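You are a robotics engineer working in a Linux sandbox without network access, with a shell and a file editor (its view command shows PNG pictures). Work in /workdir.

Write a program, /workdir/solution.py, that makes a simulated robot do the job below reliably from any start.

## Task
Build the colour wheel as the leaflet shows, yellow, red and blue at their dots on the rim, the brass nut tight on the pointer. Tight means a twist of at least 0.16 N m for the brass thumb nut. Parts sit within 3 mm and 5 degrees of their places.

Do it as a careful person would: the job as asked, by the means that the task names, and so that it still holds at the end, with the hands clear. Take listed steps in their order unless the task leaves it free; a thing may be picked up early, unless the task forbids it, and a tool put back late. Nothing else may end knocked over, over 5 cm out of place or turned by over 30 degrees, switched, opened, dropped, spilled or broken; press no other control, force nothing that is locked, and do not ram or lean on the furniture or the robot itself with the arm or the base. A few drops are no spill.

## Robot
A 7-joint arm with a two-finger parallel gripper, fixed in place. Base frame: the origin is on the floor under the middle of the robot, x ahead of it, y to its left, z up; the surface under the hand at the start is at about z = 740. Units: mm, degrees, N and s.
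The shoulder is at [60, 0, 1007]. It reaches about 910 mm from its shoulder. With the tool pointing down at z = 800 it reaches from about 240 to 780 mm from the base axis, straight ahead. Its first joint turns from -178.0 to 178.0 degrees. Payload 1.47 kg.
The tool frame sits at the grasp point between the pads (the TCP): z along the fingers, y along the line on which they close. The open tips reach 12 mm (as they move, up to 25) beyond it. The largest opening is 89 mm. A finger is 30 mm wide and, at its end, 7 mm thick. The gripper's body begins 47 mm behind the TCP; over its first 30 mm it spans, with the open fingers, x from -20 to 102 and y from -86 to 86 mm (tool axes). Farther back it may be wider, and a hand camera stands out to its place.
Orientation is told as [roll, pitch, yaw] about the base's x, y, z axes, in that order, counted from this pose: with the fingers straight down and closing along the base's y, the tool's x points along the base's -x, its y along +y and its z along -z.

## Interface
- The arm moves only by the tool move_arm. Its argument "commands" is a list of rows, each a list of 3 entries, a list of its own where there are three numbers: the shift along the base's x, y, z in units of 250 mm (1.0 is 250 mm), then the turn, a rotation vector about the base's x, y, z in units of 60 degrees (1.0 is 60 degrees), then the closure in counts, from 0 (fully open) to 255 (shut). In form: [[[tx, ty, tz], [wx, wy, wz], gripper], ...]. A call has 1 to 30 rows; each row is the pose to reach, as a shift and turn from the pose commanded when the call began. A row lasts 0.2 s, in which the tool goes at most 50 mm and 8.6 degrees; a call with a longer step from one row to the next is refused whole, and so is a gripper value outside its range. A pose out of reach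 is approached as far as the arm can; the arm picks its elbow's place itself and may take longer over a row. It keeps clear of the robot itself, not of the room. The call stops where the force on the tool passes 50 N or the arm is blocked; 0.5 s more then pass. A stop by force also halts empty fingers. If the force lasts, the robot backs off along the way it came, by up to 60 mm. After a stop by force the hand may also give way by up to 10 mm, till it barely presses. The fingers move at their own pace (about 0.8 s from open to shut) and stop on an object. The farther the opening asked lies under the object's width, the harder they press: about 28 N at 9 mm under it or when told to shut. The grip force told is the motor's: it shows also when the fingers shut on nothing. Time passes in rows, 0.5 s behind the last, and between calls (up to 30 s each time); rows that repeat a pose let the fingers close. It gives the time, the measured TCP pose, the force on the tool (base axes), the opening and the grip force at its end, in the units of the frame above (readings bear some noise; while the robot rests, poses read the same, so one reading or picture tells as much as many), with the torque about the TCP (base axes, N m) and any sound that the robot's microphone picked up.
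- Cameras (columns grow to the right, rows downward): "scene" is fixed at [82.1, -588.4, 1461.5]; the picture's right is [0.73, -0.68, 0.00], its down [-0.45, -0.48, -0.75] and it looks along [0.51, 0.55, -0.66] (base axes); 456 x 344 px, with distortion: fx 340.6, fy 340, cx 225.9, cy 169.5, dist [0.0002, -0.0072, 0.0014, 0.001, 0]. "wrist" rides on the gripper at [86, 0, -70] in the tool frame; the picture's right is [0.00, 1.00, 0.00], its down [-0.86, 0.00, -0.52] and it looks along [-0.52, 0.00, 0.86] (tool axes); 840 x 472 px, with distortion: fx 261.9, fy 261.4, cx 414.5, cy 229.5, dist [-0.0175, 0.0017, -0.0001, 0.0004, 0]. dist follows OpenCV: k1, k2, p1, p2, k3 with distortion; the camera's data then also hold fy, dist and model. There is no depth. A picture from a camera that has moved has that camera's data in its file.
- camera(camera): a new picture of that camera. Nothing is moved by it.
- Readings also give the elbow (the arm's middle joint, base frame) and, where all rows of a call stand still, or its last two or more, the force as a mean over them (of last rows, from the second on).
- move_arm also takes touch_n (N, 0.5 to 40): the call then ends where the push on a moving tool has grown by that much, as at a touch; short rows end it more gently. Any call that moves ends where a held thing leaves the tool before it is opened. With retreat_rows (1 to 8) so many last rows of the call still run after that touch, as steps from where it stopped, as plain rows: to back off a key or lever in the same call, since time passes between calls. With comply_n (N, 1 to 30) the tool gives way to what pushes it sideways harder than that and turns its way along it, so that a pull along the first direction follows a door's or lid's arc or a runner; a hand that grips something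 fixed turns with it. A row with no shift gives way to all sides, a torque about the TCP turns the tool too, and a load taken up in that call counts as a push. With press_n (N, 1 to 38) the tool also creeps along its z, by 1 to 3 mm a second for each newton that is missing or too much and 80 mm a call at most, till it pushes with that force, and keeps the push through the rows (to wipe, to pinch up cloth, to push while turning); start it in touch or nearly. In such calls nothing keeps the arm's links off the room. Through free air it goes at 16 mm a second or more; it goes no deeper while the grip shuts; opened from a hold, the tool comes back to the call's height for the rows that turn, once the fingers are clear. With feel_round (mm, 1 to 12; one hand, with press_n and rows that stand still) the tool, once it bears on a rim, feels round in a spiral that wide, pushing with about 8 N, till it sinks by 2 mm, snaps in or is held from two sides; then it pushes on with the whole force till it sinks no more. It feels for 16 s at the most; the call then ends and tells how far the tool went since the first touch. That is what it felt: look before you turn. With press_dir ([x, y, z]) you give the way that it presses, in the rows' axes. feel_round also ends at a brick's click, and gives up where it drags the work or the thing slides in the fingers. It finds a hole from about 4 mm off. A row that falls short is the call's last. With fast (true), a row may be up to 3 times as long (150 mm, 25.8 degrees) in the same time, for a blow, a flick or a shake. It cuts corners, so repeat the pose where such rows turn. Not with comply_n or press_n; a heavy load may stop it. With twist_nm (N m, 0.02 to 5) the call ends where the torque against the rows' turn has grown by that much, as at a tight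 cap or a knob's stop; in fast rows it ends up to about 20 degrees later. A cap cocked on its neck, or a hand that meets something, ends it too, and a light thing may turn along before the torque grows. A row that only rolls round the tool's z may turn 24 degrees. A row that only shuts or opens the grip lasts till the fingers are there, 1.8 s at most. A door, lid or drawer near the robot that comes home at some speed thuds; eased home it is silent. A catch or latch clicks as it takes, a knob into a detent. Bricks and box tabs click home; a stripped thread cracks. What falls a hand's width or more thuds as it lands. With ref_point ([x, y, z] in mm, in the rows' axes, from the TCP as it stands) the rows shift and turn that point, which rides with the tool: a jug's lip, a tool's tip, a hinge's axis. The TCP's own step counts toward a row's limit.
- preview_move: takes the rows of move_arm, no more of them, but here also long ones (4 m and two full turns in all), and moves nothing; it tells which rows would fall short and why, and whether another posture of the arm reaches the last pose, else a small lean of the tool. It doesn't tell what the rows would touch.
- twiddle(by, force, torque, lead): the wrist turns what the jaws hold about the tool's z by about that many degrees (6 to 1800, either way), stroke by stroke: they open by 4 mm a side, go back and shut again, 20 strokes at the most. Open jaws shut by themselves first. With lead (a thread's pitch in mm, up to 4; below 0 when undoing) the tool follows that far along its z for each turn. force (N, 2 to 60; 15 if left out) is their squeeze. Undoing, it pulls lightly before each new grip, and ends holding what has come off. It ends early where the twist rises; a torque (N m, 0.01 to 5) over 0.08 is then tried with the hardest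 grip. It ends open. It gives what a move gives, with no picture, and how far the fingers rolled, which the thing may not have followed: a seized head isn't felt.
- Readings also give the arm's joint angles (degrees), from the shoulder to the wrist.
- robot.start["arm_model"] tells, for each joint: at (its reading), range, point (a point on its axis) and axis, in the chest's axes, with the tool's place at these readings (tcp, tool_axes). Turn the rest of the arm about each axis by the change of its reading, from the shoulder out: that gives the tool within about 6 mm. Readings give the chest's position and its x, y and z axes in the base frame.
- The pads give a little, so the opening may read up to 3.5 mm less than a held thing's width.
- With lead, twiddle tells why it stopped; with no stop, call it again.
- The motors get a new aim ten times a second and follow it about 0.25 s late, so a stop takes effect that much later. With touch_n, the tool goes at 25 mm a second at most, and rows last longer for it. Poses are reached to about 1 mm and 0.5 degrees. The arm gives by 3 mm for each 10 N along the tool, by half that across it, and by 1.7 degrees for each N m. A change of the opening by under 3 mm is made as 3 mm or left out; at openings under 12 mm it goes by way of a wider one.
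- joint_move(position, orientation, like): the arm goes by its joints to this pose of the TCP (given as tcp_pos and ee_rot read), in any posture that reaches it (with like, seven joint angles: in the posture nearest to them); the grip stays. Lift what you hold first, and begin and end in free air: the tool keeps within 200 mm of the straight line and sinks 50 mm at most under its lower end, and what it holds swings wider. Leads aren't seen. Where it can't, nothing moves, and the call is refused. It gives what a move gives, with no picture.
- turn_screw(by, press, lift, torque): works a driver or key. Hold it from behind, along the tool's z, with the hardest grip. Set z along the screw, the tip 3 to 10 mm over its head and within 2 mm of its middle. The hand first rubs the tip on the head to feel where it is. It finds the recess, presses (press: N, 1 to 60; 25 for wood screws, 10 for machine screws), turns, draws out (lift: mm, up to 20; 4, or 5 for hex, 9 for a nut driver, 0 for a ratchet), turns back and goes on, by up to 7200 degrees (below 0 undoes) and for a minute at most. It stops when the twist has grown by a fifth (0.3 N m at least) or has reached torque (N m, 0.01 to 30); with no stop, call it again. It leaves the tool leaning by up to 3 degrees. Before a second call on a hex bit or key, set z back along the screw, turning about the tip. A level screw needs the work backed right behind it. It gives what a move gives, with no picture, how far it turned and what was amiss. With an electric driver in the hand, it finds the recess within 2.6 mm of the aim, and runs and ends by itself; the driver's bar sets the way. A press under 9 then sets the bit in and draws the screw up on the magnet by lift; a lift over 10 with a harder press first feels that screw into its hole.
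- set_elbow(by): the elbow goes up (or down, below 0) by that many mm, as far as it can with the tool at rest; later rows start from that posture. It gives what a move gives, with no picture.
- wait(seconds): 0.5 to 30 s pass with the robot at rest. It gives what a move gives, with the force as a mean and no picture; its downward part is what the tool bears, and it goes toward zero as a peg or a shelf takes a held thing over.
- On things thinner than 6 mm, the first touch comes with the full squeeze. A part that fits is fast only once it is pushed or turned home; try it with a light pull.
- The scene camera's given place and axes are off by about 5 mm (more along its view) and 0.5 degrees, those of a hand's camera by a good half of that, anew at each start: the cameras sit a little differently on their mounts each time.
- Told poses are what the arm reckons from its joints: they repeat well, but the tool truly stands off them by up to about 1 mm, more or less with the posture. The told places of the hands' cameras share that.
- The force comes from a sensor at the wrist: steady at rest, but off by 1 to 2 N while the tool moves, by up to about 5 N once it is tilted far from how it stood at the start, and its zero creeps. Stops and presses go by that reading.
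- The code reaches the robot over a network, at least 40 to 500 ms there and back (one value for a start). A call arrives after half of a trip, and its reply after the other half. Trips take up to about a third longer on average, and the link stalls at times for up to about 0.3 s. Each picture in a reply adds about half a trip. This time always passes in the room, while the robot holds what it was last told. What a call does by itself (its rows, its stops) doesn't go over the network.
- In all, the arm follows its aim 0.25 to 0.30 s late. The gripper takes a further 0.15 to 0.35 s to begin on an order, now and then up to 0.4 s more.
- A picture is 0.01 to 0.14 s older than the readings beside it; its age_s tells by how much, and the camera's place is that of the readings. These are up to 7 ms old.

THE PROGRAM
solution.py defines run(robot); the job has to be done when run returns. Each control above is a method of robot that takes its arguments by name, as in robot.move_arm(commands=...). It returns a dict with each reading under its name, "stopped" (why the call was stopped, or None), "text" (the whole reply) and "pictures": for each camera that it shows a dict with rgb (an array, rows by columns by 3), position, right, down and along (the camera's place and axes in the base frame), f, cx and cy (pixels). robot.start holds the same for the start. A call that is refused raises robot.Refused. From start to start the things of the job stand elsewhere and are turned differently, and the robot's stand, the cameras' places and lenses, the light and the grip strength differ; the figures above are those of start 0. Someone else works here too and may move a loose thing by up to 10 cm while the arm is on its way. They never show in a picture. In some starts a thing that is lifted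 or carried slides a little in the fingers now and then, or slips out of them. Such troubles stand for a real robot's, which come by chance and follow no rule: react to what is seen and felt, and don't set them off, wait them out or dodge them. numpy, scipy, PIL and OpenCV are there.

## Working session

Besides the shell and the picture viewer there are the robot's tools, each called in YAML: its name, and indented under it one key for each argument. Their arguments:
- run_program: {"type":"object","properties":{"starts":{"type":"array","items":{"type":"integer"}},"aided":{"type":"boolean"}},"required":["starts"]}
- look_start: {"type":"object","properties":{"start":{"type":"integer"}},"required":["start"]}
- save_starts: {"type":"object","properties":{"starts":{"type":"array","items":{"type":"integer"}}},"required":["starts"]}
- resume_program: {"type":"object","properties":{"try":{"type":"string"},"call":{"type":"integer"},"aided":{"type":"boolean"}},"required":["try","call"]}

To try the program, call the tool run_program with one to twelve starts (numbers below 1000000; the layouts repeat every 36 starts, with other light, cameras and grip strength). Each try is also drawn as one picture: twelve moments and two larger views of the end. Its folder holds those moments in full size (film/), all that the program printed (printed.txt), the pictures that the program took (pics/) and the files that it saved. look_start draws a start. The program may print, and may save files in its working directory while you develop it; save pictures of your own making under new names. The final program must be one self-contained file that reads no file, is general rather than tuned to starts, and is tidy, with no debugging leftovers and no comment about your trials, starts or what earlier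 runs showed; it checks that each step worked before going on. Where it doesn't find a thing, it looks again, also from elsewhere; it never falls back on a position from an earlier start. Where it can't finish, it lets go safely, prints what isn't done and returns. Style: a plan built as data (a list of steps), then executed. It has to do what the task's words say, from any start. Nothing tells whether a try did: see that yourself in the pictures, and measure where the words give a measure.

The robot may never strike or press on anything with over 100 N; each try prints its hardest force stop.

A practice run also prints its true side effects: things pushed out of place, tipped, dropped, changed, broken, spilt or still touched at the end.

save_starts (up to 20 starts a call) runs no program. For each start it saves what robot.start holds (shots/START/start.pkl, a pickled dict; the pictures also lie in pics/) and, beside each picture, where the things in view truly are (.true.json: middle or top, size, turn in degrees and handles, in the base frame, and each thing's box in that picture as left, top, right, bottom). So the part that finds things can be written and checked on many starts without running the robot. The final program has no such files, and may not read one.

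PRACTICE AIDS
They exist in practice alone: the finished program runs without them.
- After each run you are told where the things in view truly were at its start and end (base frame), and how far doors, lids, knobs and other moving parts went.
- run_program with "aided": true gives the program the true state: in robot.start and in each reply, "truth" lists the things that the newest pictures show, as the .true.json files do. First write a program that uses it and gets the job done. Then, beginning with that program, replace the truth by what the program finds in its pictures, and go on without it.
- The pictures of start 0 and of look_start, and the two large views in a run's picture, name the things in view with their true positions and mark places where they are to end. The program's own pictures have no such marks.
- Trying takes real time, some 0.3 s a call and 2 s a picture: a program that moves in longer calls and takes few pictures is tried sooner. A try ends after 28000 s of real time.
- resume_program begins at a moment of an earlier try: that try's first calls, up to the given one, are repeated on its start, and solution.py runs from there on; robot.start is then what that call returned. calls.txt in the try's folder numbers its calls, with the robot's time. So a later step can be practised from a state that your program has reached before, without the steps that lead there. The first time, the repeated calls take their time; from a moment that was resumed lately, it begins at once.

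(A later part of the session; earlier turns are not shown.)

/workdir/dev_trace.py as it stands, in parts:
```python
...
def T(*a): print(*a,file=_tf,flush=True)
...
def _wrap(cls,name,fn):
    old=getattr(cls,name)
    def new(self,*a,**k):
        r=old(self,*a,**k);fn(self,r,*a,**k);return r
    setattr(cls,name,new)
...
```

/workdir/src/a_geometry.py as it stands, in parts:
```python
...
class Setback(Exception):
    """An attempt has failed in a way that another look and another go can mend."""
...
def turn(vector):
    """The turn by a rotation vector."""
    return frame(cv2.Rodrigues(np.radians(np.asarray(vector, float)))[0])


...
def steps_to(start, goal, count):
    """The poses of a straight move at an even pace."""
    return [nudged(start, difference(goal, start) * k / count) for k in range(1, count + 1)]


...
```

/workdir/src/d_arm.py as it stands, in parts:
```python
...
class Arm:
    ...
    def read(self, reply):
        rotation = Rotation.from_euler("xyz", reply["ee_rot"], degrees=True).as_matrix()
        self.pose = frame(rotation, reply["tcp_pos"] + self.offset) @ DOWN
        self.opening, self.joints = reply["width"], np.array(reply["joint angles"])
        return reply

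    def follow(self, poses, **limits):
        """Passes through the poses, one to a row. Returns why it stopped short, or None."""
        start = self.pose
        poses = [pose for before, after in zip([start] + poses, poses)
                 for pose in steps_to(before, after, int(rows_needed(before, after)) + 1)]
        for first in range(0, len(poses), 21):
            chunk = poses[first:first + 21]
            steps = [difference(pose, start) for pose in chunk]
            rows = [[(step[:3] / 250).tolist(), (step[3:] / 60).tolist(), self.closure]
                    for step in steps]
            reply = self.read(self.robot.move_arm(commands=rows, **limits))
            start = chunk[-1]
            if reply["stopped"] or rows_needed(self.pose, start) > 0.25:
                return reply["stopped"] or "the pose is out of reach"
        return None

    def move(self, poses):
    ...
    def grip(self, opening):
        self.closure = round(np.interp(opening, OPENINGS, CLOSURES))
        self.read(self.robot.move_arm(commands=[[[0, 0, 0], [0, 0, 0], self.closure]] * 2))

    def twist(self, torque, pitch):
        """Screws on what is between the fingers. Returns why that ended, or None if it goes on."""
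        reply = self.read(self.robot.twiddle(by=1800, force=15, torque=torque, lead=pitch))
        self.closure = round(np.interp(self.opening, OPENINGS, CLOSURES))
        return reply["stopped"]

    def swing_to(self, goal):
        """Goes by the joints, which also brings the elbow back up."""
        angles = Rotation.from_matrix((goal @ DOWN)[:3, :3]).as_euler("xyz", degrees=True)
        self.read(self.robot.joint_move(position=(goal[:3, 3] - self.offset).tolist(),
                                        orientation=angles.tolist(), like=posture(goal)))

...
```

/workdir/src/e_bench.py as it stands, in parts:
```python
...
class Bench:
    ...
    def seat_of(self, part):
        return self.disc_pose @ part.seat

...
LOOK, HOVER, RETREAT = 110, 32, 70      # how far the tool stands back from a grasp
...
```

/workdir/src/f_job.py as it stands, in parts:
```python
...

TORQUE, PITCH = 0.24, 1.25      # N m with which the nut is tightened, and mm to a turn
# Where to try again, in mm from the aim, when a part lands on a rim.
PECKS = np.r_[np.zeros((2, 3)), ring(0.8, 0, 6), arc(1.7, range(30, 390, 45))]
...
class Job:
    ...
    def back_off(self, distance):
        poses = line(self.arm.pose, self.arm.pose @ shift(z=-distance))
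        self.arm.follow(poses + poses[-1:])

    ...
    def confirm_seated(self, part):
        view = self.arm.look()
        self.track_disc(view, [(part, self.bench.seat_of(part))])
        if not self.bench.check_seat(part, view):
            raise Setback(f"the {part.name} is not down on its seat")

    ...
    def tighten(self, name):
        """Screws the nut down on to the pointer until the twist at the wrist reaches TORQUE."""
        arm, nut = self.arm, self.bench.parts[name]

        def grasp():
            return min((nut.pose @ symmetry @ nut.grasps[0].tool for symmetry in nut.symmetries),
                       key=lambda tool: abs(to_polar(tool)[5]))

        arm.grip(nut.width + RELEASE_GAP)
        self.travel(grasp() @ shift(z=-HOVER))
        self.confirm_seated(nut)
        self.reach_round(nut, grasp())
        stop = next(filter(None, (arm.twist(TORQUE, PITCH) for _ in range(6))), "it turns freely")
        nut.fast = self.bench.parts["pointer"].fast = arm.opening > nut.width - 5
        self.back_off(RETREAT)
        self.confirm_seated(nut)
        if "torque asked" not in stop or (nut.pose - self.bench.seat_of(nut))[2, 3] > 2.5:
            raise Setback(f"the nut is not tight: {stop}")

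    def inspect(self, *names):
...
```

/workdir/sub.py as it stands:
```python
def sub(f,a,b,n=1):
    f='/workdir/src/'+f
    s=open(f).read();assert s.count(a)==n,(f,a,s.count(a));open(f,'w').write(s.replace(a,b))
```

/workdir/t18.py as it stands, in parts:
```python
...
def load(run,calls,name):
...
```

```bash
cd /workdir && cat src/e_bench.py
```

```text
# ---------------------------------------------------------------- what is where

LOOSE = (8, 8, 8, 5, 5, 15)     # how far a loose part is expected from a guess


class Bench:
    """The poses of the board, the disc and the parts, kept up to date from pictures."""

    def __init__(self):
        self.board, self.disc = Board(), Disc()
        self.board_pose = self.disc_pose = None
        parts = [Segment(name) for name in PAINTS] + [Sleeve(), Pointer(), Nut()]
        self.parts = {part.name: part for part in parts}
        self.cradles = np.empty((0, 3))

    def seat_of(self, part):
        return self.disc_pose @ part.seat

    def cover(self, view, extra=()):
        """A mask of the seated parts and of some more (part, pose)."""
        things = [(part, part.pose) for part in self.parts.values() if part.seated] + list(extra)
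        return view.stencil([piece for part, pose in things
                             for piece in part.silhouette(view, pose)], 1)

    def bleach(self, view):
        """Takes the colour out of the seated segments, so that a part lying on them stands out."""
        rgb = view.rgb.copy()
        for part in self.parts.values():
            if part.seated and isinstance(part, Segment):
                inside = view.stencil(part.silhouette(view, part.pose), 2) > view.hand
                painted = view.rgb[inside & (part.likeness(view) > 0.5)]
                if len(painted):
                    paint = np.median(painted, 0)
                    shade = np.clip(view.rgb[inside] @ paint / (paint @ paint), 0.85, 1.1)
                    share = ramp(length(view.rgb[inside] - np.outer(shade, paint)), 0.22, 0.1)
                    rgb[inside] += share[:, None] * (view.grey[inside, None] - rgb[inside])
        view.set_colours(rgb)

    def move_disc(self, pose):
        for part in self.parts.values():
            if part.seated:
                part.pose = pose @ inverse(self.disc_pose) @ part.pose
        self.disc_pose = pose

    def track_disc(self, view, extra=()):
        """Fits the disc anew near its last place. Returns whether it is there."""
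        for stages in (FROM_NEARBY, FROM_AFAR):
            fit = fit_pose(self.disc, [view], self.disc_pose, (5, 5, 0.3, 0.15, 0.15, 2), stages,
                           blind=self.cover(view, extra))
            if fit.quality > 0.6:
                self.move_disc(fit.pose)
                return True
        return False

    def find_disc(self, view):
        """Looks for the disc all over a view. Returns whether it is there."""
        if self.disc_pose is not None and self.track_disc(view):
            return True
        guess = self.disc.sighting(view, Chart((600, 0, TABLE_HEIGHT + 32), (400, 650), 3))
        if guess is None:
            return False
        fit = fit_pose(self.disc, [view], guess, (5, 5, 3, 0.3, 0.3, 3))
        if fit.quality > 0.5:
            self.move_disc(fit.pose)
        return fit.quality > 0.5

    def calibrate(self, views):
        """Fits the disc, and the error of the camera's mount, which it returns."""
        def place(x, view):
            error = view.camera @ inverse(nudged(np.eye(4), x[6:])) @ inverse(view.camera)
            return error @ nudged(self.disc_pose, x[:6])

        spread = (10, 10, 10, 0.3, 0.3, 3) + (3, 3, 3, 0.4, 0.4, 0.4)
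        x, quality = fit_model(self.disc, views, place, spread, FROM_AFAR + FROM_NEARBY)
        if quality < 0.75:
            raise Setback("the pictures of the disc do not agree")
        mount = nudged(np.eye(4), x[6:])
        for view in views:
            view.camera = view.camera @ mount
        self.disc_pose = nudged(self.disc_pose, x[:6])
        level = shift(*self.disc_pose[:3, 3]) @ turn(Z * heading(self.disc_pose[:3, 0]))
        self.board_pose = fit_pose(self.board, views, level @ Board.UNDER_DISC,
                                   (10, 10, 0.01, 0.001, 0.001, 2)).pose
        return mount

    def bedded(self, part, views, fit):
        """The fit made anew with a round part flat on the ground, if it is nearly so."""
        tilt = angle_between(fit.pose[:3, 2], Z)
        pitch = 90 * round(tilt / 90)
        level = turn(Z * heading(fit.pose[:3, 2 if pitch == 90 else 0])) @ turn(Y * pitch)
        gap = self.heights(fit.pose[None, :3, 3])[0] + apply(level, part.cloud)[:, 2].min()
        if abs(tilt - pitch) > 15 or abs(gap) > 6:
            return Fit(fit.pose, fit.quality - 0.1)
        return fit_pose(part, views, shift(*fit.pose[:3, 3] - Z * gap) @ level,
                        (5, 5, 0.01, 0.01, 0.01, 10), FROM_NEARBY)

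    def right_way_up(self, segment, views, fit):
        """The fit of a segment made anew, knob up or knob down as the views show it."""
        over = shift(z=-segment.THICKNESS) @ turn(X * 180)
        up = fit.pose if fit.pose[2, 2] > 0 else fit.pose @ over
        contrasts = [segment.knob_contrast(view, up) for view in views]
        contrasts = [contrast for contrast in contrasts if contrast is not None]
        if not contrasts or (np.median(contrasts) > 0.12) == (fit.pose[2, 2] > 0):
            return fit
        return fit_pose(segment, views, fit.pose @ over, LOOSE, FROM_NEARBY)

    def is_on_bench(self, cloud):
        """Whether a thing is neither high in the air nor sunk into the ground or the disc."""
        local = apply(inverse(self.disc_pose), cloud)
        over_disc = local[length(local[:, :2]) < Disc.RADIUS - 6]
        return (-12 < self.heights(cloud).min() < 80
                and np.all(over_disc[:, 2] > -Disc.POCKET_DEPTH - 6))

    def best_fit(self, part, views, guesses):
        """The best of the fits from several guesses that leave the part on the bench."""
        best = best_of([])
        for guess in guesses:
            fit = fit_pose(part, views, guess, LOOSE)
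            if part.can_lie:
                fit = self.bedded(part, views, fit)
            elif isinstance(part, Segment) and fit.quality > 0.3:
                fit = self.right_way_up(part, views, fit)
            if self.is_on_bench(apply(fit.pose, part.cloud)):
                best = best_of([best, fit])
            if best.quality > 0.88:
                break
        return best

    def search(self, part, views, chart, quality):
        """Looks for a part all over a chart. Returns whether it is there."""
        places = sorted((place for view in views for place in part.sightings(view, chart)),
                        key=lambda place: -place[0])
        for place in [place for score, place in places[:5] if score > 0.3]:
            fit = self.best_fit(part, views, [place @ rest for rest in part.rests])
            if fit.quality > quality:
                part.pose, part.views = fit.pose, views
                return True
        return False

    def track(self, part, view):
        """Fits a part anew near its last place. Returns whether it is still there."""
        if part.is_edge_on(view, part.pose):
            return True
        self.bleach(view)
        part.views = [*part.views, view]
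        level = shift(*part.pose[:3, 3]) @ turn(Z * heading(part.pose[:3, 0]))
        guesses = [part.pose] + [level @ rest for rest in part.rests if part.can_lie]
        fit = self.best_fit(part, part.views, guesses)
        if (fit.quality < 0.5
                or fit_pose(part, [view], fit.pose, np.ones(6), FROM_NEARBY).quality < 0.35):
            return False
        part.pose = min((fit.pose @ symmetry for symmetry in part.symmetries),
                        key=lambda pose: rows_needed(pose, part.pose))
        return True

    def measure_seated(self, part, view):
        """The fit of a part that is taken to be at its seat, in the frame of that seat."""
        above = [other for other in self.parts.values()
                 if other.seated and other.seat[2, 3] > part.seat[2, 3] + 1]
        blind = view.stencil([piece for other in above
                              for piece in other.silhouette(view, other.pose)], 2)
        seat, was_seated = self.seat_of(part), part.seated
        part.seated = True
        lean = 0.1 if part.can_lie else 2
        guesses = [seat] + [seat @ shift(z=height) @ turn(Z * angle) for angle in (-15, 0, 15)
                            for height in (0, part.thread) if part.thread]
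        fit = best_of(fit_pose(part, [view], guess, (part.play, part.play, 3, lean, lean, 10),
                               stages, blind=blind)
                      for guess in guesses for stages in (FROM_AFAR, FROM_NEARBY))
        part.seated = was_seated
        return Fit(inverse(seat) @ fit.pose, fit.quality)

    def check_seat(self, part, view):
        """Whether a view shows the part at its seat. What is screwed fast stays seated anyway."""
        offset, quality = self.measure_seated(part, view)
        rise = (apply(offset, part.cloud) - part.cloud)[:, 2]
        angle = heading(offset[:3, 0])
        seen = (quality > 0.5 and -3.5 < rise.min() and rise.max() < 3.5 + part.thread
                and length(offset[:2, 3]) < 2.5 and (part.can_lie or abs(angle) < 3.5 + part.fast))
        if seen:
            height = np.clip(offset[2, 3], 0, part.thread)
            part.pose = self.seat_of(part) @ shift(z=height) @ turn(Z * angle)
        part.seated = seen or part.fast
        return seen

    def obstacles(self, without=None):
        """Points on all that the hand must not meet, bar the level ground."""
        clouds = [apply(part.pose, part.cloud) for part in self.parts.values()
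                  if part.pose is not None and part is not without]
        if without is not self.parts["pointer"]:
            clouds.append(self.cradles)
        return np.concatenate(clouds + [apply(self.disc_pose, self.disc.cloud),
                                        apply(self.board_pose, self.board.outline),
                                        apply(self.board_pose, self.board.surroundings)])

    def heights(self, points):
        """How far points are above the board or the table."""
        local = apply(inverse(self.board_pose), points)
        return local[:, 2] + Board.THICKNESS * np.any(abs(local[:, :2]) > Board.HALF_SIZE, 1)

    def free_spots(self, part):
        """Level places with room for a part, the nearest first."""
        spots = np.array([(x, y, -Board.THICKNESS * (x < -Board.HALF_SIZE[0]))
                          for x in (-290, -245, -70, -10, 50) for y in range(-360, 361, 45)])
        spots = apply(self.board_pose, spots)
        others = self.obstacles(part)[:, :2]
        spots = [spot for spot in spots
                 if length(others - spot[:2]).min() > max(part.radius + 15, 50)
                 and 290 < length((spot - SHOULDER)[:2]) < 600
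                 and length(spot - part.pose[:3, 3]) > 40]
        return sorted(spots, key=lambda spot: length(spot - part.pose[:3, 3]))


# ---------------------------------------------------------------- choosing grasps and ways

Transfer = namedtuple("Transfer", "pose grasp goal final")      # final: the goal is the seat

RELEASE_GAP = 12                        # how much wider than a part the fingers open to let go
LOOK, HOVER, RETREAT = 110, 32, 70      # how far the tool stands back from a grasp


class Planner:
    """Chooses grasps and ways that are in reach and clear of the bench."""

    def __init__(self, bench):
        self.bench = bench
        self.failed = []        # poses of the tool that led to a setback

    def clearance(self, tool, boxes, obstacles):
        local = apply(inverse(tool), obstacles)
        return distance_to(boxes, local[length(local + 100 * Z) < 260])

    def strain(self, tool, opening, obstacles, back):
        """The cost of going to a pose from so far back along the tool; infinite if it can't be."""
        tilt = angle_between(tool[:3, 2], -Z)
        if tilt > 66:
            return np.inf
        poses = [tool, tool @ shift(z=-back)]
        joints = [posture(pose) for pose in poses]
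        if None in joints:
            return np.inf
        boxes = finger_boxes(opening) + BODY_BOXES
        extremes = apply(tool, np.concatenate([corners(box) for box in boxes]))
        room = min(self.clearance(pose, boxes, obstacles) for pose in poses)
        if room < 1.5 or self.bench.heights(extremes).min() < 0:
            return np.inf
        roll, stretch = abs(joints[0][6]), 90 - min(joints[0][3], joints[1][3])
        return (0.02 * tilt + 0.4 * max(7 - room, 0) + 0.002 * roll + 0.03 * max(roll - 125, 0)
                + 0.05 * max(stretch - 25, 0)
                + 3 * sum(rows_needed(tool, pose) < 3.5 for pose in self.failed))

    def picks(self, part, tool, poses, grasps):
        """The feasible (cost, pose, grasp) of a part, the cheapest first."""
        obstacles, spin_now = self.bench.obstacles(part), to_polar(tool)[5]
        picks = []
        for pose, grasp in product(poses, grasps):
            strain = self.strain(pose @ grasp.tool, grasp.opening, obstacles, LOOK)
            if strain < np.inf:
                detour = abs(to_polar(pose @ grasp.tool)[5] - spin_now)
                picks.append((grasp.cost + strain + 0.004 * detour, pose, grasp))
        return sorted(picks, key=lambda pick: pick[0])

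    def cheapest(self, part, picks, goals):
        """The best (pose, grasp, goal) that takes a part to one of the goals, or None."""
        obstacles, best, least = self.bench.obstacles(part), None, np.inf
        for (cost, pose, grasp), goal in product(picks, goals):
            if cost >= least:
                break
            end = goal @ grasp.tool
            cost += self.strain(end, grasp.width + RELEASE_GAP, obstacles, RETREAT)
            if cost < least:
                cost += 0.003 * abs(to_polar(pose @ grasp.tool)[5] - to_polar(end)[5])
            if cost < least:
                best, least = (pose, grasp, goal), cost
        return best

    def is_handy(self, part, pose, obstacles):
        """Whether a part that is put down like this can be turned the right way up from there."""
        if not part.can_lie:        # face down, it is to have its raised edge towards the robot
            homeward = unit((SHOULDER - pose[:3, 3]) * (1, 1, 0))
            return pose[2, 2] > -0.3 or pose[:3, 2] @ homeward > 0.3
        tilt = angle_between(pose[:3, 2], Z)
        righting = [grasp for grasp in part.grasps
                    if angle_between(grasp.tool[:3, 2], -Z) < tilt - 55]
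        return tilt < 60 or any(
            self.strain(pose @ symmetry @ grasp.tool, grasp.opening, obstacles, LOOK) < 3
            for symmetry in part.symmetries for grasp in righting)

    def resting_places(self, part):
        """Batches of poses in which a part can be put down, the most useful first."""
        spots, obstacles = self.bench.free_spots(part)[:27:3], self.bench.obstacles(part)
        for rest, spot, slack in product(part.restings(), spots, (0, 10)):
            place = shift(*spot) @ shift(z=slack - apply(rest, part.cloud)[:, 2].min())
            goals = [place @ turn(Z * angle) @ rest for angle in range(0, 360, 30)]
            yield [goal for goal in goals if self.is_handy(part, goal, obstacles)]

    def transfer(self, part, tool):
        """How to take a part to its seat, or else to a place from which that is easier."""
        poses = [part.pose @ symmetry for symmetry in part.symmetries]
        seats = [self.bench.seat_of(part) @ symmetry for symmetry in part.symmetries]
        picks = self.picks(part, tool, poses, part.grasps)
        if choice := self.cheapest(part, [pick for pick in picks if pick[2].exact], seats):
            return Transfer(*choice, True)
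        picks = picks or self.picks(part, tool, [part.pose], part.makeshifts())[:150]
        for goals in self.resting_places(part):
            if choice := self.cheapest(part, picks, goals):
                return Transfer(*choice, False)
        raise Setback(f"there is no room to take hold of the {part.name}")

    def parking(self, part, grip, opening):
        """Where to put down a part that is held at grip in the tool frame."""
        obstacles = self.bench.obstacles(part)
        for goals in self.resting_places(part):
            costs = [self.strain(goal @ inverse(grip), opening + RELEASE_GAP, obstacles, RETREAT)
                     for goal in goals]
            if min(costs, default=np.inf) < np.inf:
                return goals[np.argmin(costs)]
        raise Setback(f"there is no room to put down the {part.name}")

    def way(self, start, goal, opening, part=None, grip=None):
        """The poses of a move that keeps low but clear; grip places a held part in the tool."""
        step = difference(goal, start)
        if length(step[:2]) < 12 and length(step[3:]) < 20:
            return line(start, goal)
        boxes = finger_boxes(opening) + BODY_BOXES
        extremes = np.concatenate([corners(box) for box in boxes])
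        if part:
            load = apply(grip, part.cloud)
            extremes = np.r_[extremes, load]
            boxes.append(np.c_[load.min(0), load.max(0)])
        obstacles = self.bench.obstacles(part)
        first, last = to_polar(start), to_polar(goal)

        def at(share, height, bow):
            """The pose at a share of the way, with hand and load so high over the board."""
            values = first + (last - first) * share
            values[1] -= bow * max(values[1] - 430, 0) * np.sin(np.pi * share)
            lowest = apply(from_polar(*values), extremes)[:, 2].min() - self.bench.board_pose[2, 3]
            values[2] += max(height - lowest, 0)
            poses = (from_polar(*values - inwards * np.eye(6)[1]) for inwards in range(0, 41, 4))
            return next((pose for pose in poses if posture(pose)), from_polar(*values))

        def rows(shape):
            probes = [at(share, *shape) for share in np.linspace(0, 1, 13)]
            return 12 * max(map(rows_needed, probes, probes[1:]))

        best, most_room = None, -np.inf
        for shape in ((52, 0), (52, 0.7), (88, 0), (88, 0.7), (125, 0), (125, 1)):
            probes = [at(share, *shape) for share in np.linspace(0, 1, int(2 * rows(shape)) + 2)]
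            room = (min(7, *(self.clearance(pose, boxes, obstacles) for pose in probes))
                    - sum(posture(pose) is None for pose in probes) / len(probes))
            if room > most_room:
                best, most_room = shape, room
            if room == 7:
                break
        return (line(start, at(0, *best)) + [at(share, *best) for share in eased(rows(best))]
                + line(at(1, *best), goal))
```

```bash
cd /workdir && cat probe_torque.py dev_trace.py dev_tail.py dev_resume.py t24.py sub.py
```

```text
import numpy as np
def run(robot):
    def show(tag,n):
        rs=[robot.wait(seconds=0.5) for _ in range(n)];r=rs[-1]
        t={x['name']:x for x in r.get('truth') or []}
        z=np.array([q['torque'][2] for q in rs])
        print(tag,'tz',z.mean().round(3),z,'yaw',r['ee_rot'][2],'nut',t.get('brass thumb nut',{}).get('yaw'),'ptr',t.get('wheel pointer',{}).get('yaw'),'disc',t.get('colour wheel disc',{}).get('yaw'),[k for k in r if 'sound' in k or 'heard' in k])
    show('open',12)
    robot.move_arm(commands=[[[0,0,0],[0,0,0],255]]*3);show('shut',6)
    for k in range(14):
        r=robot.move_arm(commands=[[[0,0,0],[0,0,-3/60],255]]*2)
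        if 'crack' in r['text']: print(r['text'])
        show(f'{k} {r["torque"][2]}',6)
    robot.move_arm(commands=[[[0,0,0],[0,0,0],145]]*3);show('open',6)


# ======== development tracing
np.set_printoptions(precision=2,suppress=True,linewidth=200)
_tf=open('trace.txt','w')
def T(*a): print(*a,file=_tf,flush=True)
def _pv(p): return None if p is None else np.r_[p[:3,3],heading(p[:3,0]),angle_between(p[:3,2],Z)]
def _wrap(cls,name,fn):
    old=getattr(cls,name)
    def new(self,*a,**k):
        r=old(self,*a,**k);fn(self,r,*a,**k);return r
    setattr(cls,name,new)
_wrap(Bench,'best_fit',lambda s,r,part,views,g:T('   fit',part.name,len(views),_pv(r.pose),round(r.quality,2)))
_wrap(Bench,'track_disc',lambda s,r,*a:T('   disc',r,_pv(s.disc_pose)))
_wrap(Bench,'calibrate',lambda s,r,*a:T('calib',difference(r,np.eye(4)),_pv(s.disc_pose),_pv(s.board_pose)))
_wrap(Bench,'measure_seated',lambda s,r,part,v:T('  seated?',part.name,difference(r.pose,np.eye(4)),round(r.quality,2),'rise',abs((apply(r.pose,part.cloud)-part.cloud)[:,2]).max().round(1)))
_wrap(Planner,'transfer',lambda s,r,part,t:T('  plan',part.name,r.final,'exact',r.grasp.exact,'cost',round(r.grasp.cost,1),'w',round(r.grasp.width,1),'spin',round(heading(-r.grasp.tool[:3,0])),to_polar(r.pose@r.grasp.tool).round(),to_polar(r.goal@r.grasp.tool).round()))
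_bo=best_of
def best_of(fits):
    global _last
    _last=_bo(fits);return _last
_sg=Job.sight
def _s1(self,sure):
    g=self.grip
    try: _sg(self,sure)
    finally: T('   grip',self.held.name,difference(self.grip,g),round(_last.quality,2),'at',_pv(self.arm.pose@self.grip))
_last=Fit(None,0)
Job.sight=_s1
_wrap(Arm,'twist',lambda s,r,*a:T('  twist',s._reply['text'][s._reply['text'].find('fingers rolled'):].replace('\n','; '),s.pose[:3,3]))
_wrap(Arm,'look',lambda s,r:T('   look',getattr(s.robot,'n',0)))
_wrap(Arm,'feel',lambda s,r,goal,*a:T('  feel',r,'off',-difference(goal,s.pose)[:3],'F',s._reply['force'],'call',getattr(s.robot,'n',0)))
_wrap(Arm,'settle',lambda s,r,goal:T('  settle',-difference(goal,s.pose)))
_wrap(Arm,'read',lambda s,r,*a:setattr(s,'_reply',r))
_wrap(Arm,'swing_to',lambda s,r,*a:T('  swing',s.joints))
_wrap(Job,'take',lambda s,r,*a:T('  took',s.arm.opening,s.arm.joints,'t',s.arm._reply['t']))
_si=Setback.__init__
Setback.__init__=lambda s,m:(_si(s,m),T('SETBACK',m))[0]
_cases=[]
def _note(kind,job,part):
    import pickle
    b=job.bench
    _cases.append(dict(kind=kind,call=job.arm.robot.n+1,name=part.name,grip=job.grip,mount=job.arm.mount,white=job.arm.white,disc=b.disc_pose,board=b.board_pose,parts={n:(p.pose,p.seated) for n,p in b.parts.items()}))
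    pickle.dump(_cases,open(globals().get('_casefile','cases.pkl'),'wb'))
_sight=Job.sight
def _s2(self,sure): _note('sure' if sure else 'sight',self,self.held);return _sight(self,sure)
Job.sight=_s2
_cs=Job.confirm_seated
def _c2(self,part): _note('seat',self,part);return _cs(self,part)
Job.confirm_seated=_c2


# ======== development harness (not part of the final program)
import pickle as _pickle, time as _time, traceback as _tb
class _Rec:
    def __init__(s, robot):
        s._r = robot; s.start = robot.start; s.Refused = robot.Refused; s.n = 0
        s._f = open('log.pkl', 'wb'); s._log('start', {}, robot.start)
    def _log(s, name, kw, r):
        if isinstance(r, dict):
            r = dict(r); r['pictures'] = {k: dict(v, rgb=cv2.imencode('.png', v['rgb'])[1]) for k, v in (r.get('pictures') or {}).items()}
        _pickle.dump((name, kw, r), s._f); s._f.flush()
    def __getattr__(s, name):
        def call(**kw):
            s.n += 1
            try: r = getattr(s._r, name)(**kw)
            except s.Refused as e:
                s._log(name, kw, 'REFUSED ' + str(e)); raise
            s._log(name, kw, r); return r
        return call
_run = run
def run(robot):
    _run(_Rec(robot))


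# ======== development: start from a resumed moment
_gb=Job.get_bearings
def _gb2(self):
    _gb(self)
    b=self.bench
    self.astray([p for p in b.parts.values() if p.pose is None or length((p.pose-b.seat_of(p))[:3,3])<12])
    T('SEATED',[p.name for p in b.parts.values() if p.seated])
PLAN[0]=PLAN[0]._replace(action=_gb2)
class _Shim:
    def __init__(s,robot):
        s._r=robot;s.Refused=robot.Refused
        r=robot.wait(seconds=0.5)
        if r['tcp_pos'][2]<900: r=robot.move_arm(commands=[[[0,0,k*0.1],[0,0,0],int(np.interp(r['width'],OPENINGS,CLOSURES))] for k in (1,2,3,3)])
        s.start=dict(r,pictures=robot.camera(camera='wrist')['pictures'])
    def __getattr__(s,n): return getattr(s._r,n)
_run3=run
def run(robot): _run3(_Shim(robot))
# nut yaw before and after each twiddle (aided runs)
from lib import *
import os
for run in sorted(os.listdir('runs')):
    if run[:3] not in sys.argv[1:] or not os.path.exists(f'runs/{run}/log.pkl'): continue
    log=[];f=open(f'runs/{run}/log.pkl','rb')
    while True:
        try: log.append(pickle.load(f))
        except EOFError: break
    ks=[k for k,(n,_,_) in enumerate(log) if n=='twiddle']
    if not ks: continue
    def nut(k):
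        t={x['name']:x for x in log[k][2].get('truth') or []};n=t.get('brass thumb nut');return n and (n['yaw'],n['centre'][2])
    a,b=nut(ks[0]-1),nut(len(log)-1) or nut(ks[-1])
    txt=log[ks[-1]][2]['text'];
    print(run,'before',a,'after',b,'turned',a and b and wrapped(b[0]-a[0]),'|',txt[txt.find('fingers rolled'):].replace('\n','; ')[:110],log[ks[-1]][2].get('sound'))
def sub(f,a,b,n=1):
    f='/workdir/src/'+f
    s=open(f).read();assert s.count(a)==n,(f,a,s.count(a));open(f,'w').write(s.replace(a,b))
```

```bash
cd /workdir && cat > /tmp/e.py <<'EOF'
from sub import sub
sub('d_arm.py','''        self.opening, self.joints = reply["width"], np.array(reply["joint angles"])
        return reply
''','''        self.opening, self.joints = reply["width"], np.array(reply["joint angles"])
        self.torque = np.array(reply["torque"])
        return reply
''')
sub('d_arm.py','''    def swing_to(self, goal):
''','''    def nip_up(self, angle):
        """Turns an upright nut on by an angle with the hardest grip. Returns the twist it took."""
        opening, idle = self.opening, self.torque[2]
        self.grip(0)
        self.follow(steps_to(self.pose, self.pose @ turn(Z * angle), 2))
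        twist = self.torque[2] - idle
        self.grip(opening)
        return twist

    def swing_to(self, goal):
''')
sub('f_job.py','''TORQUE, PITCH = 0.24, 1.25      # N m with which the nut is tightened, and mm to a turn
''','''TORQUE, PITCH = 0.24, 1.25      # N m with which the nut is screwed down, and mm to a turn
TIGHT = 0.22                    # N m that it then has to bear: what is asked, plus sensor noise
''')
sub('f_job.py','''        """Screws the nut down on to the pointer until the twist at the wrist reaches TORQUE."""
''','''        """Screws the nut down on to the pointer and tries with a short turn that it is tight."""
''')
sub('f_job.py','''        nut.fast = self.bench.parts["pointer"].fast = arm.opening > nut.width - 5
        self.back_off(RETREAT)
        self.confirm_seated(nut)
        if "torque asked" not in stop or (nut.pose - self.bench.seat_of(nut))[2, 3] > 2.5:
''','''        nut.fast = self.bench.parts["pointer"].fast = arm.opening > nut.width - 5
        tight = nut.fast and any(arm.nip_up(8) > TIGHT for _ in range(3))
        self.back_off(RETREAT)
        self.confirm_seated(nut)
        if not tight or (nut.pose - self.bench.seat_of(nut))[2, 3] > 2.5:
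''')
EOF
python /tmp/e.py 2>&1 || PYTHONPATH=/workdir python /tmp/e.py
grep -n "torque asked" -r src runs/023_start19/trace.txt | head -3; grep twist runs/023_start*/trace.txt | cut -c1-330
python - <<'EOF'
import pickle
f=open('/workdir/runs/023_start19/log.pkl','rb');n=0
while True:
    try: name,kw,r=pickle.load(f)
    except EOFError: break
    if 378<=n<=390: print(n,name,r['width'] if isinstance(r,dict) and 'width' in r else None, r.get('torque'), r.get('ee_rot'))
    n+=1
EOF
```

```text
runs/023_start19/trace.txt:377:  twist fingers rolled: 183.0; strokes: 4; stopped: the twist at the wrist rose to the torque asked for [574.97  -9.91 844.94]
runs/023_start19/trace.txt:  twist fingers rolled: 1060.0; strokes: 7 [574.97  -9.81 847.54]
runs/023_start19/trace.txt:  twist fingers rolled: 930.0; strokes: 6 [575.97 -10.11 845.64]
runs/023_start19/trace.txt:  twist fingers rolled: 183.0; strokes: 4; stopped: the twist at the wrist rose to the torque asked for [574.97  -9.91 844.94]
runs/023_start20/trace.txt:  twist fingers rolled: 1050.0; strokes: 7 [572.34  90.91 849.11]
runs/023_start20/trace.txt:  twist fingers rolled: 900.0; strokes: 6 [571.54  90.91 846.01]
runs/023_start20/trace.txt:  twist fingers rolled: 222.0; strokes: 4; stopped: the twist at the wrist rose to the torque asked for [571.94  91.01 844.81]
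runs/023_start21/trace.txt:  twist fingers rolled: 1050.0; strokes: 7 [574.49  90.72 848.79]
runs/023_start21/trace.txt:  twist fingers rolled: 900.0; strokes: 6 [575.19  91.32 846.39]
runs/023_start21/trace.txt:  twist fingers rolled: 221.0; strokes: 4; stopped: the twist at the wrist rose to the torque asked for [575.39  91.12 845.59]
runs/023_start22/trace.txt:  twist fingers rolled: 1050.0; strokes: 7 [573.99 140.93 847.69]
runs/023_start22/trace.txt:  twist fingers rolled: 900.0; strokes: 6 [573.59 141.03 845.29]
runs/023_start22/trace.txt:  twist fingers rolled: 221.0; strokes: 4; stopped: the twist at the wrist rose to the torque asked for [573.49 141.13 844.69]
runs/023_start23/trace.txt:  twist fingers rolled: 1060.0; strokes: 7 [571.27 -10.51 847.09]
runs/023_start23/trace.txt:  twist fingers rolled: 900.0; strokes: 6 [571.57 -10.41 845.39]
runs/023_start23/trace.txt:  twist fingers rolled: 213.0; strokes: 4; stopped: the twist at the wrist rose to the torque asked for [572.07 -10.71 844.19]
runs/023_start25/trace.txt:  twist fingers rolled: 1060.0; strokes: 7 [626.89 -10.97 848.19]
runs/023_start25/trace.txt:  twist fingers rolled: 930.0; strokes: 6 [626.39 -10.97 845.69]
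runs/023_start25/trace.txt:  twist fingers rolled: 182.0; strokes: 4; stopped: the twist at the wrist rose to the torque asked for [626.79 -11.67 844.99]
runs/023_start30/trace.txt:  twist fingers rolled: 1090.0; strokes: 7 [574.72  -9.14 846.16]
runs/023_start30/trace.txt:  twist fingers rolled: 880.0; strokes: 6 [574.32  -9.24 844.26]
runs/023_start30/trace.txt:  twist fingers rolled: 219.0; strokes: 4; stopped: the twist at the wrist rose to the torque asked for [574.52  -8.94 844.06]
378 camera None None None
379 move_arm 37.6 [0.09, 0.06, -0.01] [0.2, -0.2, 179.7]
380 move_arm 37.6 [0.12, 0.07, 0.0] [-0.2, 0.1, 179.2]
381 camera None None None
382 move_arm 37.6 [0.08, 0.09, -0.01] [0.1, -0.4, -179.9]
383 move_arm 37.6 [0.08, 0.11, -0.01] [0.1, -0.4, -179.9]
384 twiddle 37.6 [0.11, 0.11, -0.01] [0.7, 0.7, 19.7]
385 twiddle 37.6 [0.08, 0.08, 0.0] [0.9, 0.2, -10.5]
386 twiddle 37.6 [0.09, 0.07, 0.0] [-0.8, -0.6, 164.7]
387 move_arm 37.6 [0.09, 0.09, 0.01] [-0.8, -0.6, 164.7]
388 camera None None None
389 move_arm 0.0 [0.08, 0.07, 0.0] [-0.8, -0.6, 164.7]
390 move_arm 0.0 [0.11, 0.07, 0.0] [-0.3, -0.1, 178.8]
```

```bash
cd /workdir && cat > /tmp/e.py <<'EOF'
from sub import sub
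sub('f_job.py','''        stop = next(filter(None, (arm.twist(TORQUE, PITCH) for _ in range(6))), "it turns freely")
''','''        stopped = any(arm.twist(TORQUE, PITCH) for _ in range(6))
''')
sub('f_job.py','''        tight = nut.fast and any(arm.nip_up(8) > TIGHT for _ in range(3))
''','''        tight = stopped and nut.fast and any(arm.nip_up(8) > TIGHT for _ in range(3))
''')
sub('f_job.py','''Setback(f"the nut is not tight: {stop}")''','''Setback("the nut is not tight")''')
sub('d_arm.py','''"""Screws on what is between the fingers. Returns why that ended, or None if it goes on."""''','''"""Screws on what is between the fingers. Returns whether that came to a stop."""''')
sub('d_arm.py','''        return reply["stopped"]

    def nip_up''','''        return reply["stopped"] is not None

    def nip_up''')
EOF
PYTHONPATH=/workdir python /tmp/e.py
cat >> dev_trace.py <<'EOF'
_wrap(Arm,'nip_up',lambda s,r,*a:T('  nip_up',round(r,2),s.joints))
EOF
python - <<'EOF'
import pickle
f=open('/workdir/runs/023_start19/log.pkl','rb');n=0
while True:
    try: name,kw,r=pickle.load(f)
    except EOFError: break
    if name=='twiddle': print(n,repr(r['stopped']))
    n+=1
EOF
./mk.sh dev_trace.py dev_tail.py
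```

```text
384 None
385 None
386 'the twist at the wrist rose to the torque asked for'
1716 solution.py
```

run_program:
  starts: [26,27,28,29,31,32]
  aided: true

```text
start 26: the program ran to its end; ended at 1013 s after 470 calls; force stops 0; side effects: none; picture: runs/028_start26/film.png
truly, at the start (base frame, mm): large yellow segment middle [710.0, 171.0, 762.0], turned -153.0 degrees; pale yellow segment middle [475.0, -497.0, 762.0], turned -180.0 degrees; large orange segment middle [445.0, -591.0, 762.0], turned 85.0 degrees; pale orange segment middle [590.0, 28.0, 762.0], turned 10.0 degrees; large red segment middle [558.0, 155.0, 762.0], turned 0.0 degrees; pale red segment middle [726.0, -445.0, 762.0], turned -58.0 degrees; large purple segment middle [628.0, -498.0, 762.0], turned -177.0 degrees; pale purple segment middle [366.0, -154.0, 753.0], turned 24.0 degrees; large blue segment middle [558.0, -575.0, 762.0], turned 0.0 degrees; pale blue segment middle [299.0, -65.0, 753.0], turned 102.0 degrees; large green segment middle [412.0, 223.0, 760.0], turned -130.0 degrees; pale green segment middle [368.0, -357.0, 753.0], turned 78.0 degrees; pointer sleeve middle [336.0, -222.0, 754.0], turned 173.0 degrees; wheel pointer middle [607.0, -383.0, 761.0], turned 0.0 degrees; brass thumb nut middle [297.0, -399.0, 750.0], turned 60.0 degrees
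truly, at the end (base frame, mm): large yellow segment middle [668.0, -211.0, 778.0], turned 0.0 degrees; pale yellow segment middle [623.0, -211.0, 778.0], turned 0.0 degrees; large orange segment middle [622.0, -292.0, 778.0], turned -60.0 degrees; pale orange segment middle [598.0, -252.0, 778.0], turned -60.0 degrees; large red segment middle [528.0, -292.0, 778.0], turned -120.0 degrees; pale red segment middle [551.0, -252.0, 778.0], turned -120.0 degrees; large purple segment middle [481.0, -211.0, 778.0], turned 180.0 degrees; pale purple segment middle [527.0, -210.0, 778.0], turned 180.0 degrees; large blue segment middle [528.0, -130.0, 778.0], turned 120.0 degrees; pale blue segment middle [551.0, -169.0, 778.0], turned 119.0 degrees; large green segment middle [622.0, -129.0, 778.0], turned 60.0 degrees; pale green segment middle [599.0, -169.0, 778.0], turned 60.0 degrees; pointer sleeve middle [574.0, -210.0, 786.0], turned 171.0 degrees; wheel pointer middle [575.0, -210.0, 805.0], turned -92.0 degrees; brass thumb nut middle [574.0, -210.0, 819.0], turned 88.0 degrees; colour wheel disc middle [574.0, -210.0, 786.0], turned -90.0 degrees
The colour wheel is built and the nut is tight.

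start 27: the program ran to its end; ended at 753 s after 323 calls; force stops 0; side effects: none; picture: runs/028_start27/film.png
truly, at the start (base frame, mm): large yellow segment middle [709.0, 352.0, 762.0], turned -16.0 degrees; pale yellow segment middle [551.0, -255.0, 762.0], turned 0.0 degrees; large orange segment middle [515.0, -448.0, 762.0], turned 68.0 degrees; pale orange segment middle [701.0, 242.0, 762.0], turned 66.0 degrees; large red segment middle [551.0, 316.0, 762.0], turned 98.0 degrees; pale red segment middle [693.0, -291.0, 762.0], turned -177.0 degrees; large purple segment middle [636.0, -416.0, 762.0], turned 8.0 degrees; pale purple segment middle [379.0, 129.0, 753.0], turned -64.0 degrees; large blue segment middle [273.0, -339.0, 753.0], turned -177.0 degrees; pale blue segment middle [551.0, 230.0, 762.0], turned 0.0 degrees; large green segment middle [362.0, 335.0, 753.0], turned -145.0 degrees; pale green segment middle [523.0, -347.0, 762.0], turned -69.0 degrees; pointer sleeve middle [387.0, 7.0, 754.0], turned 123.0 degrees; wheel pointer middle [607.0, -183.0, 761.0], turned 0.0 degrees; brass thumb nut middle [374.0, -75.0, 750.0], turned 85.0 degrees; colour wheel disc middle [575.0, -10.0, 786.0], turned -90.0 degrees
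truly, at the end (base frame, mm): large yellow segment middle [668.0, -11.0, 778.0], turned 0.0 degrees; pale yellow segment middle [622.0, -10.0, 778.0], turned 0.0 degrees; large orange segment middle [621.0, -92.0, 778.0], turned -60.0 degrees; pale orange segment middle [598.0, -51.0, 778.0], turned -60.0 degrees; large red segment middle [528.0, -92.0, 778.0], turned -120.0 degrees; pale red segment middle [550.0, -52.0, 778.0], turned -120.0 degrees; large purple segment middle [481.0, -10.0, 778.0], turned -180.0 degrees; pale purple segment middle [526.0, -10.0, 778.0], turned -179.0 degrees; large blue segment middle [528.0, 70.0, 778.0], turned 120.0 degrees; pale blue segment middle [550.0, 31.0, 778.0], turned 120.0 degrees; large green segment middle [622.0, 71.0, 778.0], turned 60.0 degrees; pale green segment middle [599.0, 32.0, 778.0], turned 60.0 degrees; pointer sleeve middle [575.0, -10.0, 786.0], turned 114.0 degrees; wheel pointer middle [575.0, -11.0, 805.0], turned 90.0 degrees; brass thumb nut middle [574.0, -10.0, 819.0], turned 84.0 degrees; colour wheel disc middle [574.0, -10.0, 786.0], turned -90.0 degrees
The colour wheel is built and the nut is tight.

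start 28: the program ran to its end; ended at 872 s after 353 calls; force stops 0; side effects: none; picture: runs/028_start28/film.png
truly, at the start (base frame, mm): large yellow segment middle [734.0, 366.0, 762.0], turned -37.0 degrees; pale yellow segment middle [463.0, -262.0, 762.0], turned -60.0 degrees; large orange segment middle [293.0, -285.0, 753.0], turned -175.0 degrees; pale orange segment middle [562.0, 200.0, 762.0], turned 3.0 degrees; large red segment middle [558.0, 355.0, 762.0], turned 0.0 degrees; pale red segment middle [660.0, -303.0, 762.0], turned -126.0 degrees; large purple segment middle [652.0, -416.0, 762.0], turned 166.0 degrees; pale purple segment middle [350.0, 35.0, 753.0], turned -74.0 degrees; large blue segment middle [558.0, -375.0, 762.0], turned 0.0 degrees; pale blue segment middle [298.0, 162.0, 753.0], turned 132.0 degrees; large green segment middle [453.0, 351.0, 762.0], turned 59.0 degrees; pale green segment middle [326.0, -76.0, 753.0], turned 71.0 degrees; pointer sleeve middle [460.0, 174.0, 763.0], turned -78.0 degrees; wheel pointer middle [607.0, -183.0, 761.0], turned 0.0 degrees; brass thumb nut middle [364.0, -252.0, 750.0], turned -150.0 degrees; colour wheel disc middle [575.0, -10.0, 786.0], turned -90.0 degrees
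truly, at the end (base frame, mm): large yellow segment middle [669.0, -10.0, 778.0], turned 0.0 degrees; pale yellow segment middle [622.0, -10.0, 778.0], turned 1.0 degrees; large orange segment middle [621.0, -92.0, 778.0], turned -61.0 degrees; pale orange segment middle [599.0, -51.0, 778.0], turned -60.0 degrees; large red segment middle [527.0, -92.0, 778.0], turned -120.0 degrees; pale red segment middle [550.0, -51.0, 778.0], turned -121.0 degrees; large purple segment middle [480.0, -10.0, 778.0], turned -180.0 degrees; pale purple segment middle [527.0, -10.0, 778.0], turned 180.0 degrees; large blue segment middle [528.0, 71.0, 778.0], turned 120.0 degrees; pale blue segment middle [550.0, 32.0, 778.0], turned 120.0 degrees; large green segment middle [621.0, 71.0, 778.0], turned 59.0 degrees; pale green segment middle [598.0, 31.0, 778.0], turned 60.0 degrees; pointer sleeve middle [575.0, -10.0, 786.0], turned -110.0 degrees; wheel pointer middle [574.0, -10.0, 805.0], turned 90.0 degrees; brass thumb nut middle [574.0, -10.0, 819.0], turned -136.0 degrees; colour wheel disc middle [574.0, -10.0, 786.0], turned -90.0 degrees
Trying to set in the large orange segment: the large orange is no longer where it was seen
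The colour wheel is built and the nut is tight.

start 29: the program ran to its end; ended at 852 s after 372 calls; force stops 0; side effects: none; picture: runs/028_start29/film.png
truly, at the start (base frame, mm): large yellow segment middle [700.0, 425.0, 762.0], turned -156.0 degrees; pale yellow segment middle [356.0, -142.0, 753.0], turned 140.0 degrees; large orange segment middle [334.0, -389.0, 753.0], turned 98.0 degrees; pale orange segment middle [740.0, 306.0, 762.0], turned 129.0 degrees; large red segment middle [558.0, 419.0, 762.0], turned 18.0 degrees; pale red segment middle [701.0, -258.0, 762.0], turned 66.0 degrees; large purple segment middle [676.0, -366.0, 762.0], turned -114.0 degrees; pale purple segment middle [360.0, 204.0, 753.0], turned -163.0 degrees; large blue segment middle [558.0, -375.0, 762.0], turned 0.0 degrees; pale blue segment middle [550.0, 261.0, 762.0], turned 133.0 degrees; large green segment middle [321.0, 100.0, 753.0], turned -67.0 degrees; pale green segment middle [334.0, -17.0, 753.0], turned 26.0 degrees; pointer sleeve middle [551.0, 189.0, 763.0], turned 110.0 degrees; wheel pointer middle [607.0, -183.0, 761.0], turned 0.0 degrees; brass thumb nut middle [552.0, -223.0, 759.0], turned 77.0 degrees; colour wheel disc middle [575.0, -10.0, 786.0], turned -90.0 degrees
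truly, at the end (base frame, mm): large yellow segment middle [668.0, -11.0, 778.0], turned 0.0 degrees; pale yellow segment middle [622.0, -10.0, 778.0], turned 0.0 degrees; large orange segment middle [621.0, -92.0, 778.0], turned -60.0 degrees; pale orange segment middle [598.0, -51.0, 778.0], turned -61.0 degrees; large red segment middle [527.0, -90.0, 778.0], turned -120.0 degrees; pale red segment middle [550.0, -52.0, 778.0], turned -120.0 degrees; large purple segment middle [480.0, -9.0, 778.0], turned 180.0 degrees; pale purple segment middle [527.0, -10.0, 778.0], turned -179.0 degrees; large blue segment middle [528.0, 71.0, 778.0], turned 120.0 degrees; pale blue segment middle [550.0, 31.0, 778.0], turned 120.0 degrees; large green segment middle [621.0, 71.0, 778.0], turned 60.0 degrees; pale green segment middle [598.0, 32.0, 778.0], turned 59.0 degrees; pointer sleeve middle [575.0, -10.0, 786.0], turned 88.0 degrees; wheel pointer middle [574.0, -10.0, 805.0], turned 89.0 degrees; brass thumb nut middle [574.0, -10.0, 819.0], turned 88.0 degrees; colour wheel disc middle [574.0, -10.0, 786.0], turned -90.0 degrees
Trying to set in the pale green segment: the pale green is no longer where it was seen
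The colour wheel is built and the nut is tight.

start 31: the program ran to its end; ended at 1054 s after 400 calls; force stops 0; side effects: none; picture: runs/028_start31/film.png
truly, at the start (base frame, mm): large yellow segment middle [643.0, 255.0, 762.0], turned 0.0 degrees; pale yellow segment middle [551.0, -355.0, 762.0], turned 0.0 degrees; large orange segment middle [400.0, -529.0, 759.0], turned 116.0 degrees; pale orange segment middle [717.0, 243.0, 762.0], turned -32.0 degrees; large red segment middle [558.0, 255.0, 762.0], turned 0.0 degrees; pale red segment middle [720.0, -458.0, 762.0], turned 75.0 degrees; large purple segment middle [630.0, -446.0, 762.0], turned 172.0 degrees; pale purple segment middle [305.0, 121.0, 753.0], turned -9.0 degrees; large blue segment middle [558.0, -475.0, 762.0], turned 0.0 degrees; pale blue segment middle [379.0, -28.0, 753.0], turned 153.0 degrees; large green segment middle [427.0, 300.0, 761.0], turned 33.0 degrees; pale green segment middle [343.0, -287.0, 753.0], turned -72.0 degrees; pointer sleeve middle [387.0, -188.0, 754.0], turned -79.0 degrees; wheel pointer middle [607.0, -283.0, 761.0], turned 0.0 degrees; brass thumb nut middle [438.0, -436.0, 759.0], turned 149.0 degrees
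truly, at the end (base frame, mm): large yellow segment middle [669.0, -110.0, 778.0], turned 0.0 degrees; pale yellow segment middle [623.0, -110.0, 778.0], turned 1.0 degrees; large orange segment middle [621.0, -191.0, 778.0], turned -60.0 degrees; pale orange segment middle [599.0, -152.0, 778.0], turned -60.0 degrees; large red segment middle [528.0, -191.0, 778.0], turned -120.0 degrees; pale red segment middle [551.0, -152.0, 778.0], turned -120.0 degrees; large purple segment middle [482.0, -110.0, 778.0], turned 180.0 degrees; pale purple segment middle [527.0, -111.0, 778.0], turned 179.0 degrees; large blue segment middle [528.0, -29.0, 778.0], turned 120.0 degrees; pale blue segment middle [551.0, -70.0, 778.0], turned 120.0 degrees; large green segment middle [621.0, -29.0, 778.0], turned 60.0 degrees; pale green segment middle [600.0, -69.0, 778.0], turned 59.0 degrees; pointer sleeve middle [575.0, -110.0, 786.0], turned -19.0 degrees; wheel pointer middle [575.0, -110.0, 805.0], turned 90.0 degrees; brass thumb nut middle [575.0, -110.0, 819.0], turned 178.0 degrees; colour wheel disc middle [575.0, -110.0, 786.0], turned -90.0 degrees
Trying to put the nut on the post: a move ended early: stopped in row 5: the held thing left the tool; the commanded pose is now the measured one
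The colour wheel is built and the nut is tight.

start 32: the program ran to its end; ended at 857 s after 359 calls; force stops 0; side effects: none; picture: runs/028_start32/film.png
truly, at the start (base frame, mm): large yellow segment middle [733.0, 466.0, 762.0], turned -91.0 degrees; pale yellow segment middle [364.0, 113.0, 753.0], turned -119.0 degrees; large orange segment middle [442.0, -277.0, 762.0], turned 173.0 degrees; pale orange segment middle [710.0, 333.0, 762.0], turned -36.0 degrees; large red segment middle [544.0, 517.0, 762.0], turned 14.0 degrees; pale red segment middle [712.0, -141.0, 762.0], turned -77.0 degrees; large purple segment middle [696.0, -314.0, 762.0], turned -173.0 degrees; pale purple segment middle [438.0, 458.0, 762.0], turned 63.0 degrees; large blue segment middle [554.0, -250.0, 762.0], turned 66.0 degrees; pale blue segment middle [525.0, 340.0, 762.0], turned -20.0 degrees; large green segment middle [328.0, 238.0, 753.0], turned 90.0 degrees; pale green segment middle [552.0, -144.0, 762.0], turned -110.0 degrees; pointer sleeve middle [484.0, 255.0, 763.0], turned -2.0 degrees; wheel pointer middle [607.0, -83.0, 761.0], turned 0.0 degrees; brass thumb nut middle [351.0, -65.0, 750.0], turned 146.0 degrees; colour wheel disc middle [575.0, 90.0, 786.0], turned -90.0 degrees
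truly, at the end (base frame, mm): large yellow segment middle [669.0, 91.0, 778.0], turned 0.0 degrees; pale yellow segment middle [622.0, 91.0, 778.0], turned 0.0 degrees; large orange segment middle [621.0, 9.0, 778.0], turned -60.0 degrees; pale orange segment middle [598.0, 48.0, 778.0], turned -60.0 degrees; large red segment middle [529.0, 9.0, 778.0], turned -121.0 degrees; pale red segment middle [551.0, 49.0, 778.0], turned -120.0 degrees; large purple segment middle [480.0, 90.0, 778.0], turned -180.0 degrees; pale purple segment middle [527.0, 90.0, 778.0], turned 179.0 degrees; large blue segment middle [528.0, 172.0, 778.0], turned 120.0 degrees; pale blue segment middle [551.0, 132.0, 778.0], turned 121.0 degrees; large green segment middle [622.0, 172.0, 778.0], turned 60.0 degrees; pale green segment middle [599.0, 132.0, 778.0], turned 60.0 degrees; pointer sleeve middle [575.0, 91.0, 786.0], turned -37.0 degrees; wheel pointer middle [575.0, 91.0, 805.0], turned 90.0 degrees; brass thumb nut middle [575.0, 90.0, 819.0], turned 132.0 degrees; colour wheel disc middle [575.0, 90.0, 786.0], turned -90.0 degrees
Trying to set in the large blue segment: the large blue is no longer where it was seen
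The colour wheel is built and the nut is tight.
```

```bash
cd /workdir && python t24.py 028; grep -H "nip_up\|SETBACK" runs/028_*/trace.txt | cut -c1-200
```

```text
028_start26 before (112.0, 827.0) after (88.0, 819.0) turned -24.0 | fingers rolled: 147.0; strokes: 3; stopped: the twist at the wrist rose to the torque asked for None
028_start27 before (111.0, 827.0) after (84.0, 819.0) turned -27.0 | fingers rolled: 221.0; strokes: 4; stopped: the twist at the wrist rose to the torque asked for None
028_start28 before (-111.0, 827.0) after (-136.0, 819.0) turned -25.0 | fingers rolled: 184.0; strokes: 4; stopped: the twist at the wrist rose to the torque asked for None
028_start29 before (113.0, 827.0) after (88.0, 819.0) turned -25.0 | fingers rolled: 220.0; strokes: 4; stopped: the twist at the wrist rose to the torque asked for None
028_start31 before (-158.0, 827.0) after (178.0, 819.0) turned -24.0 | fingers rolled: 146.0; strokes: 3; stopped: the twist at the wrist rose to the torque asked for None
028_start32 before (158.0, 827.0) after (132.0, 819.0) turned -26.0 | fingers rolled: 213.0; strokes: 4; stopped: the twist at the wrist rose to the torque asked for None
runs/028_start26/trace.txt:  nip_up 0.35 [  6.6  28.  -32.7 105.4  18.6  51.8 131. ]
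runs/028_start27/trace.txt:  nip_up 0.44 [ -3.1  17.1   2.2 116.9  -1.1  45.4 -12.9]
runs/028_start28/trace.txt:SETBACK the large orange is no longer where it was seen
runs/028_start28/trace.txt:  nip_up 0.42 [  9.   18.1 -10.9 115.4   4.8  47.7  23.5]
runs/028_start29/trace.txt:SETBACK the pale green is no longer where it was seen
runs/028_start29/trace.txt:  nip_up 0.3 [ -1.9  17.3   1.  116.1  -1.1  46.8 -15.6]
runs/028_start31/trace.txt:SETBACK a move ended early: stopped in row 5: the held thing left the tool; the commanded pose is now the measured one
runs/028_start31/trace.txt:  nip_up 0.29 [ 14.4  21.7 -28.8 113.5  14.9  47.8 139.2]
runs/028_start32/trace.txt:SETBACK the large blue is no longer where it was seen
runs/028_start32/trace.txt:  nip_up 0.35 [ 21.1  19.5 -11.9 113.7   5.   47.8  35.6]
```

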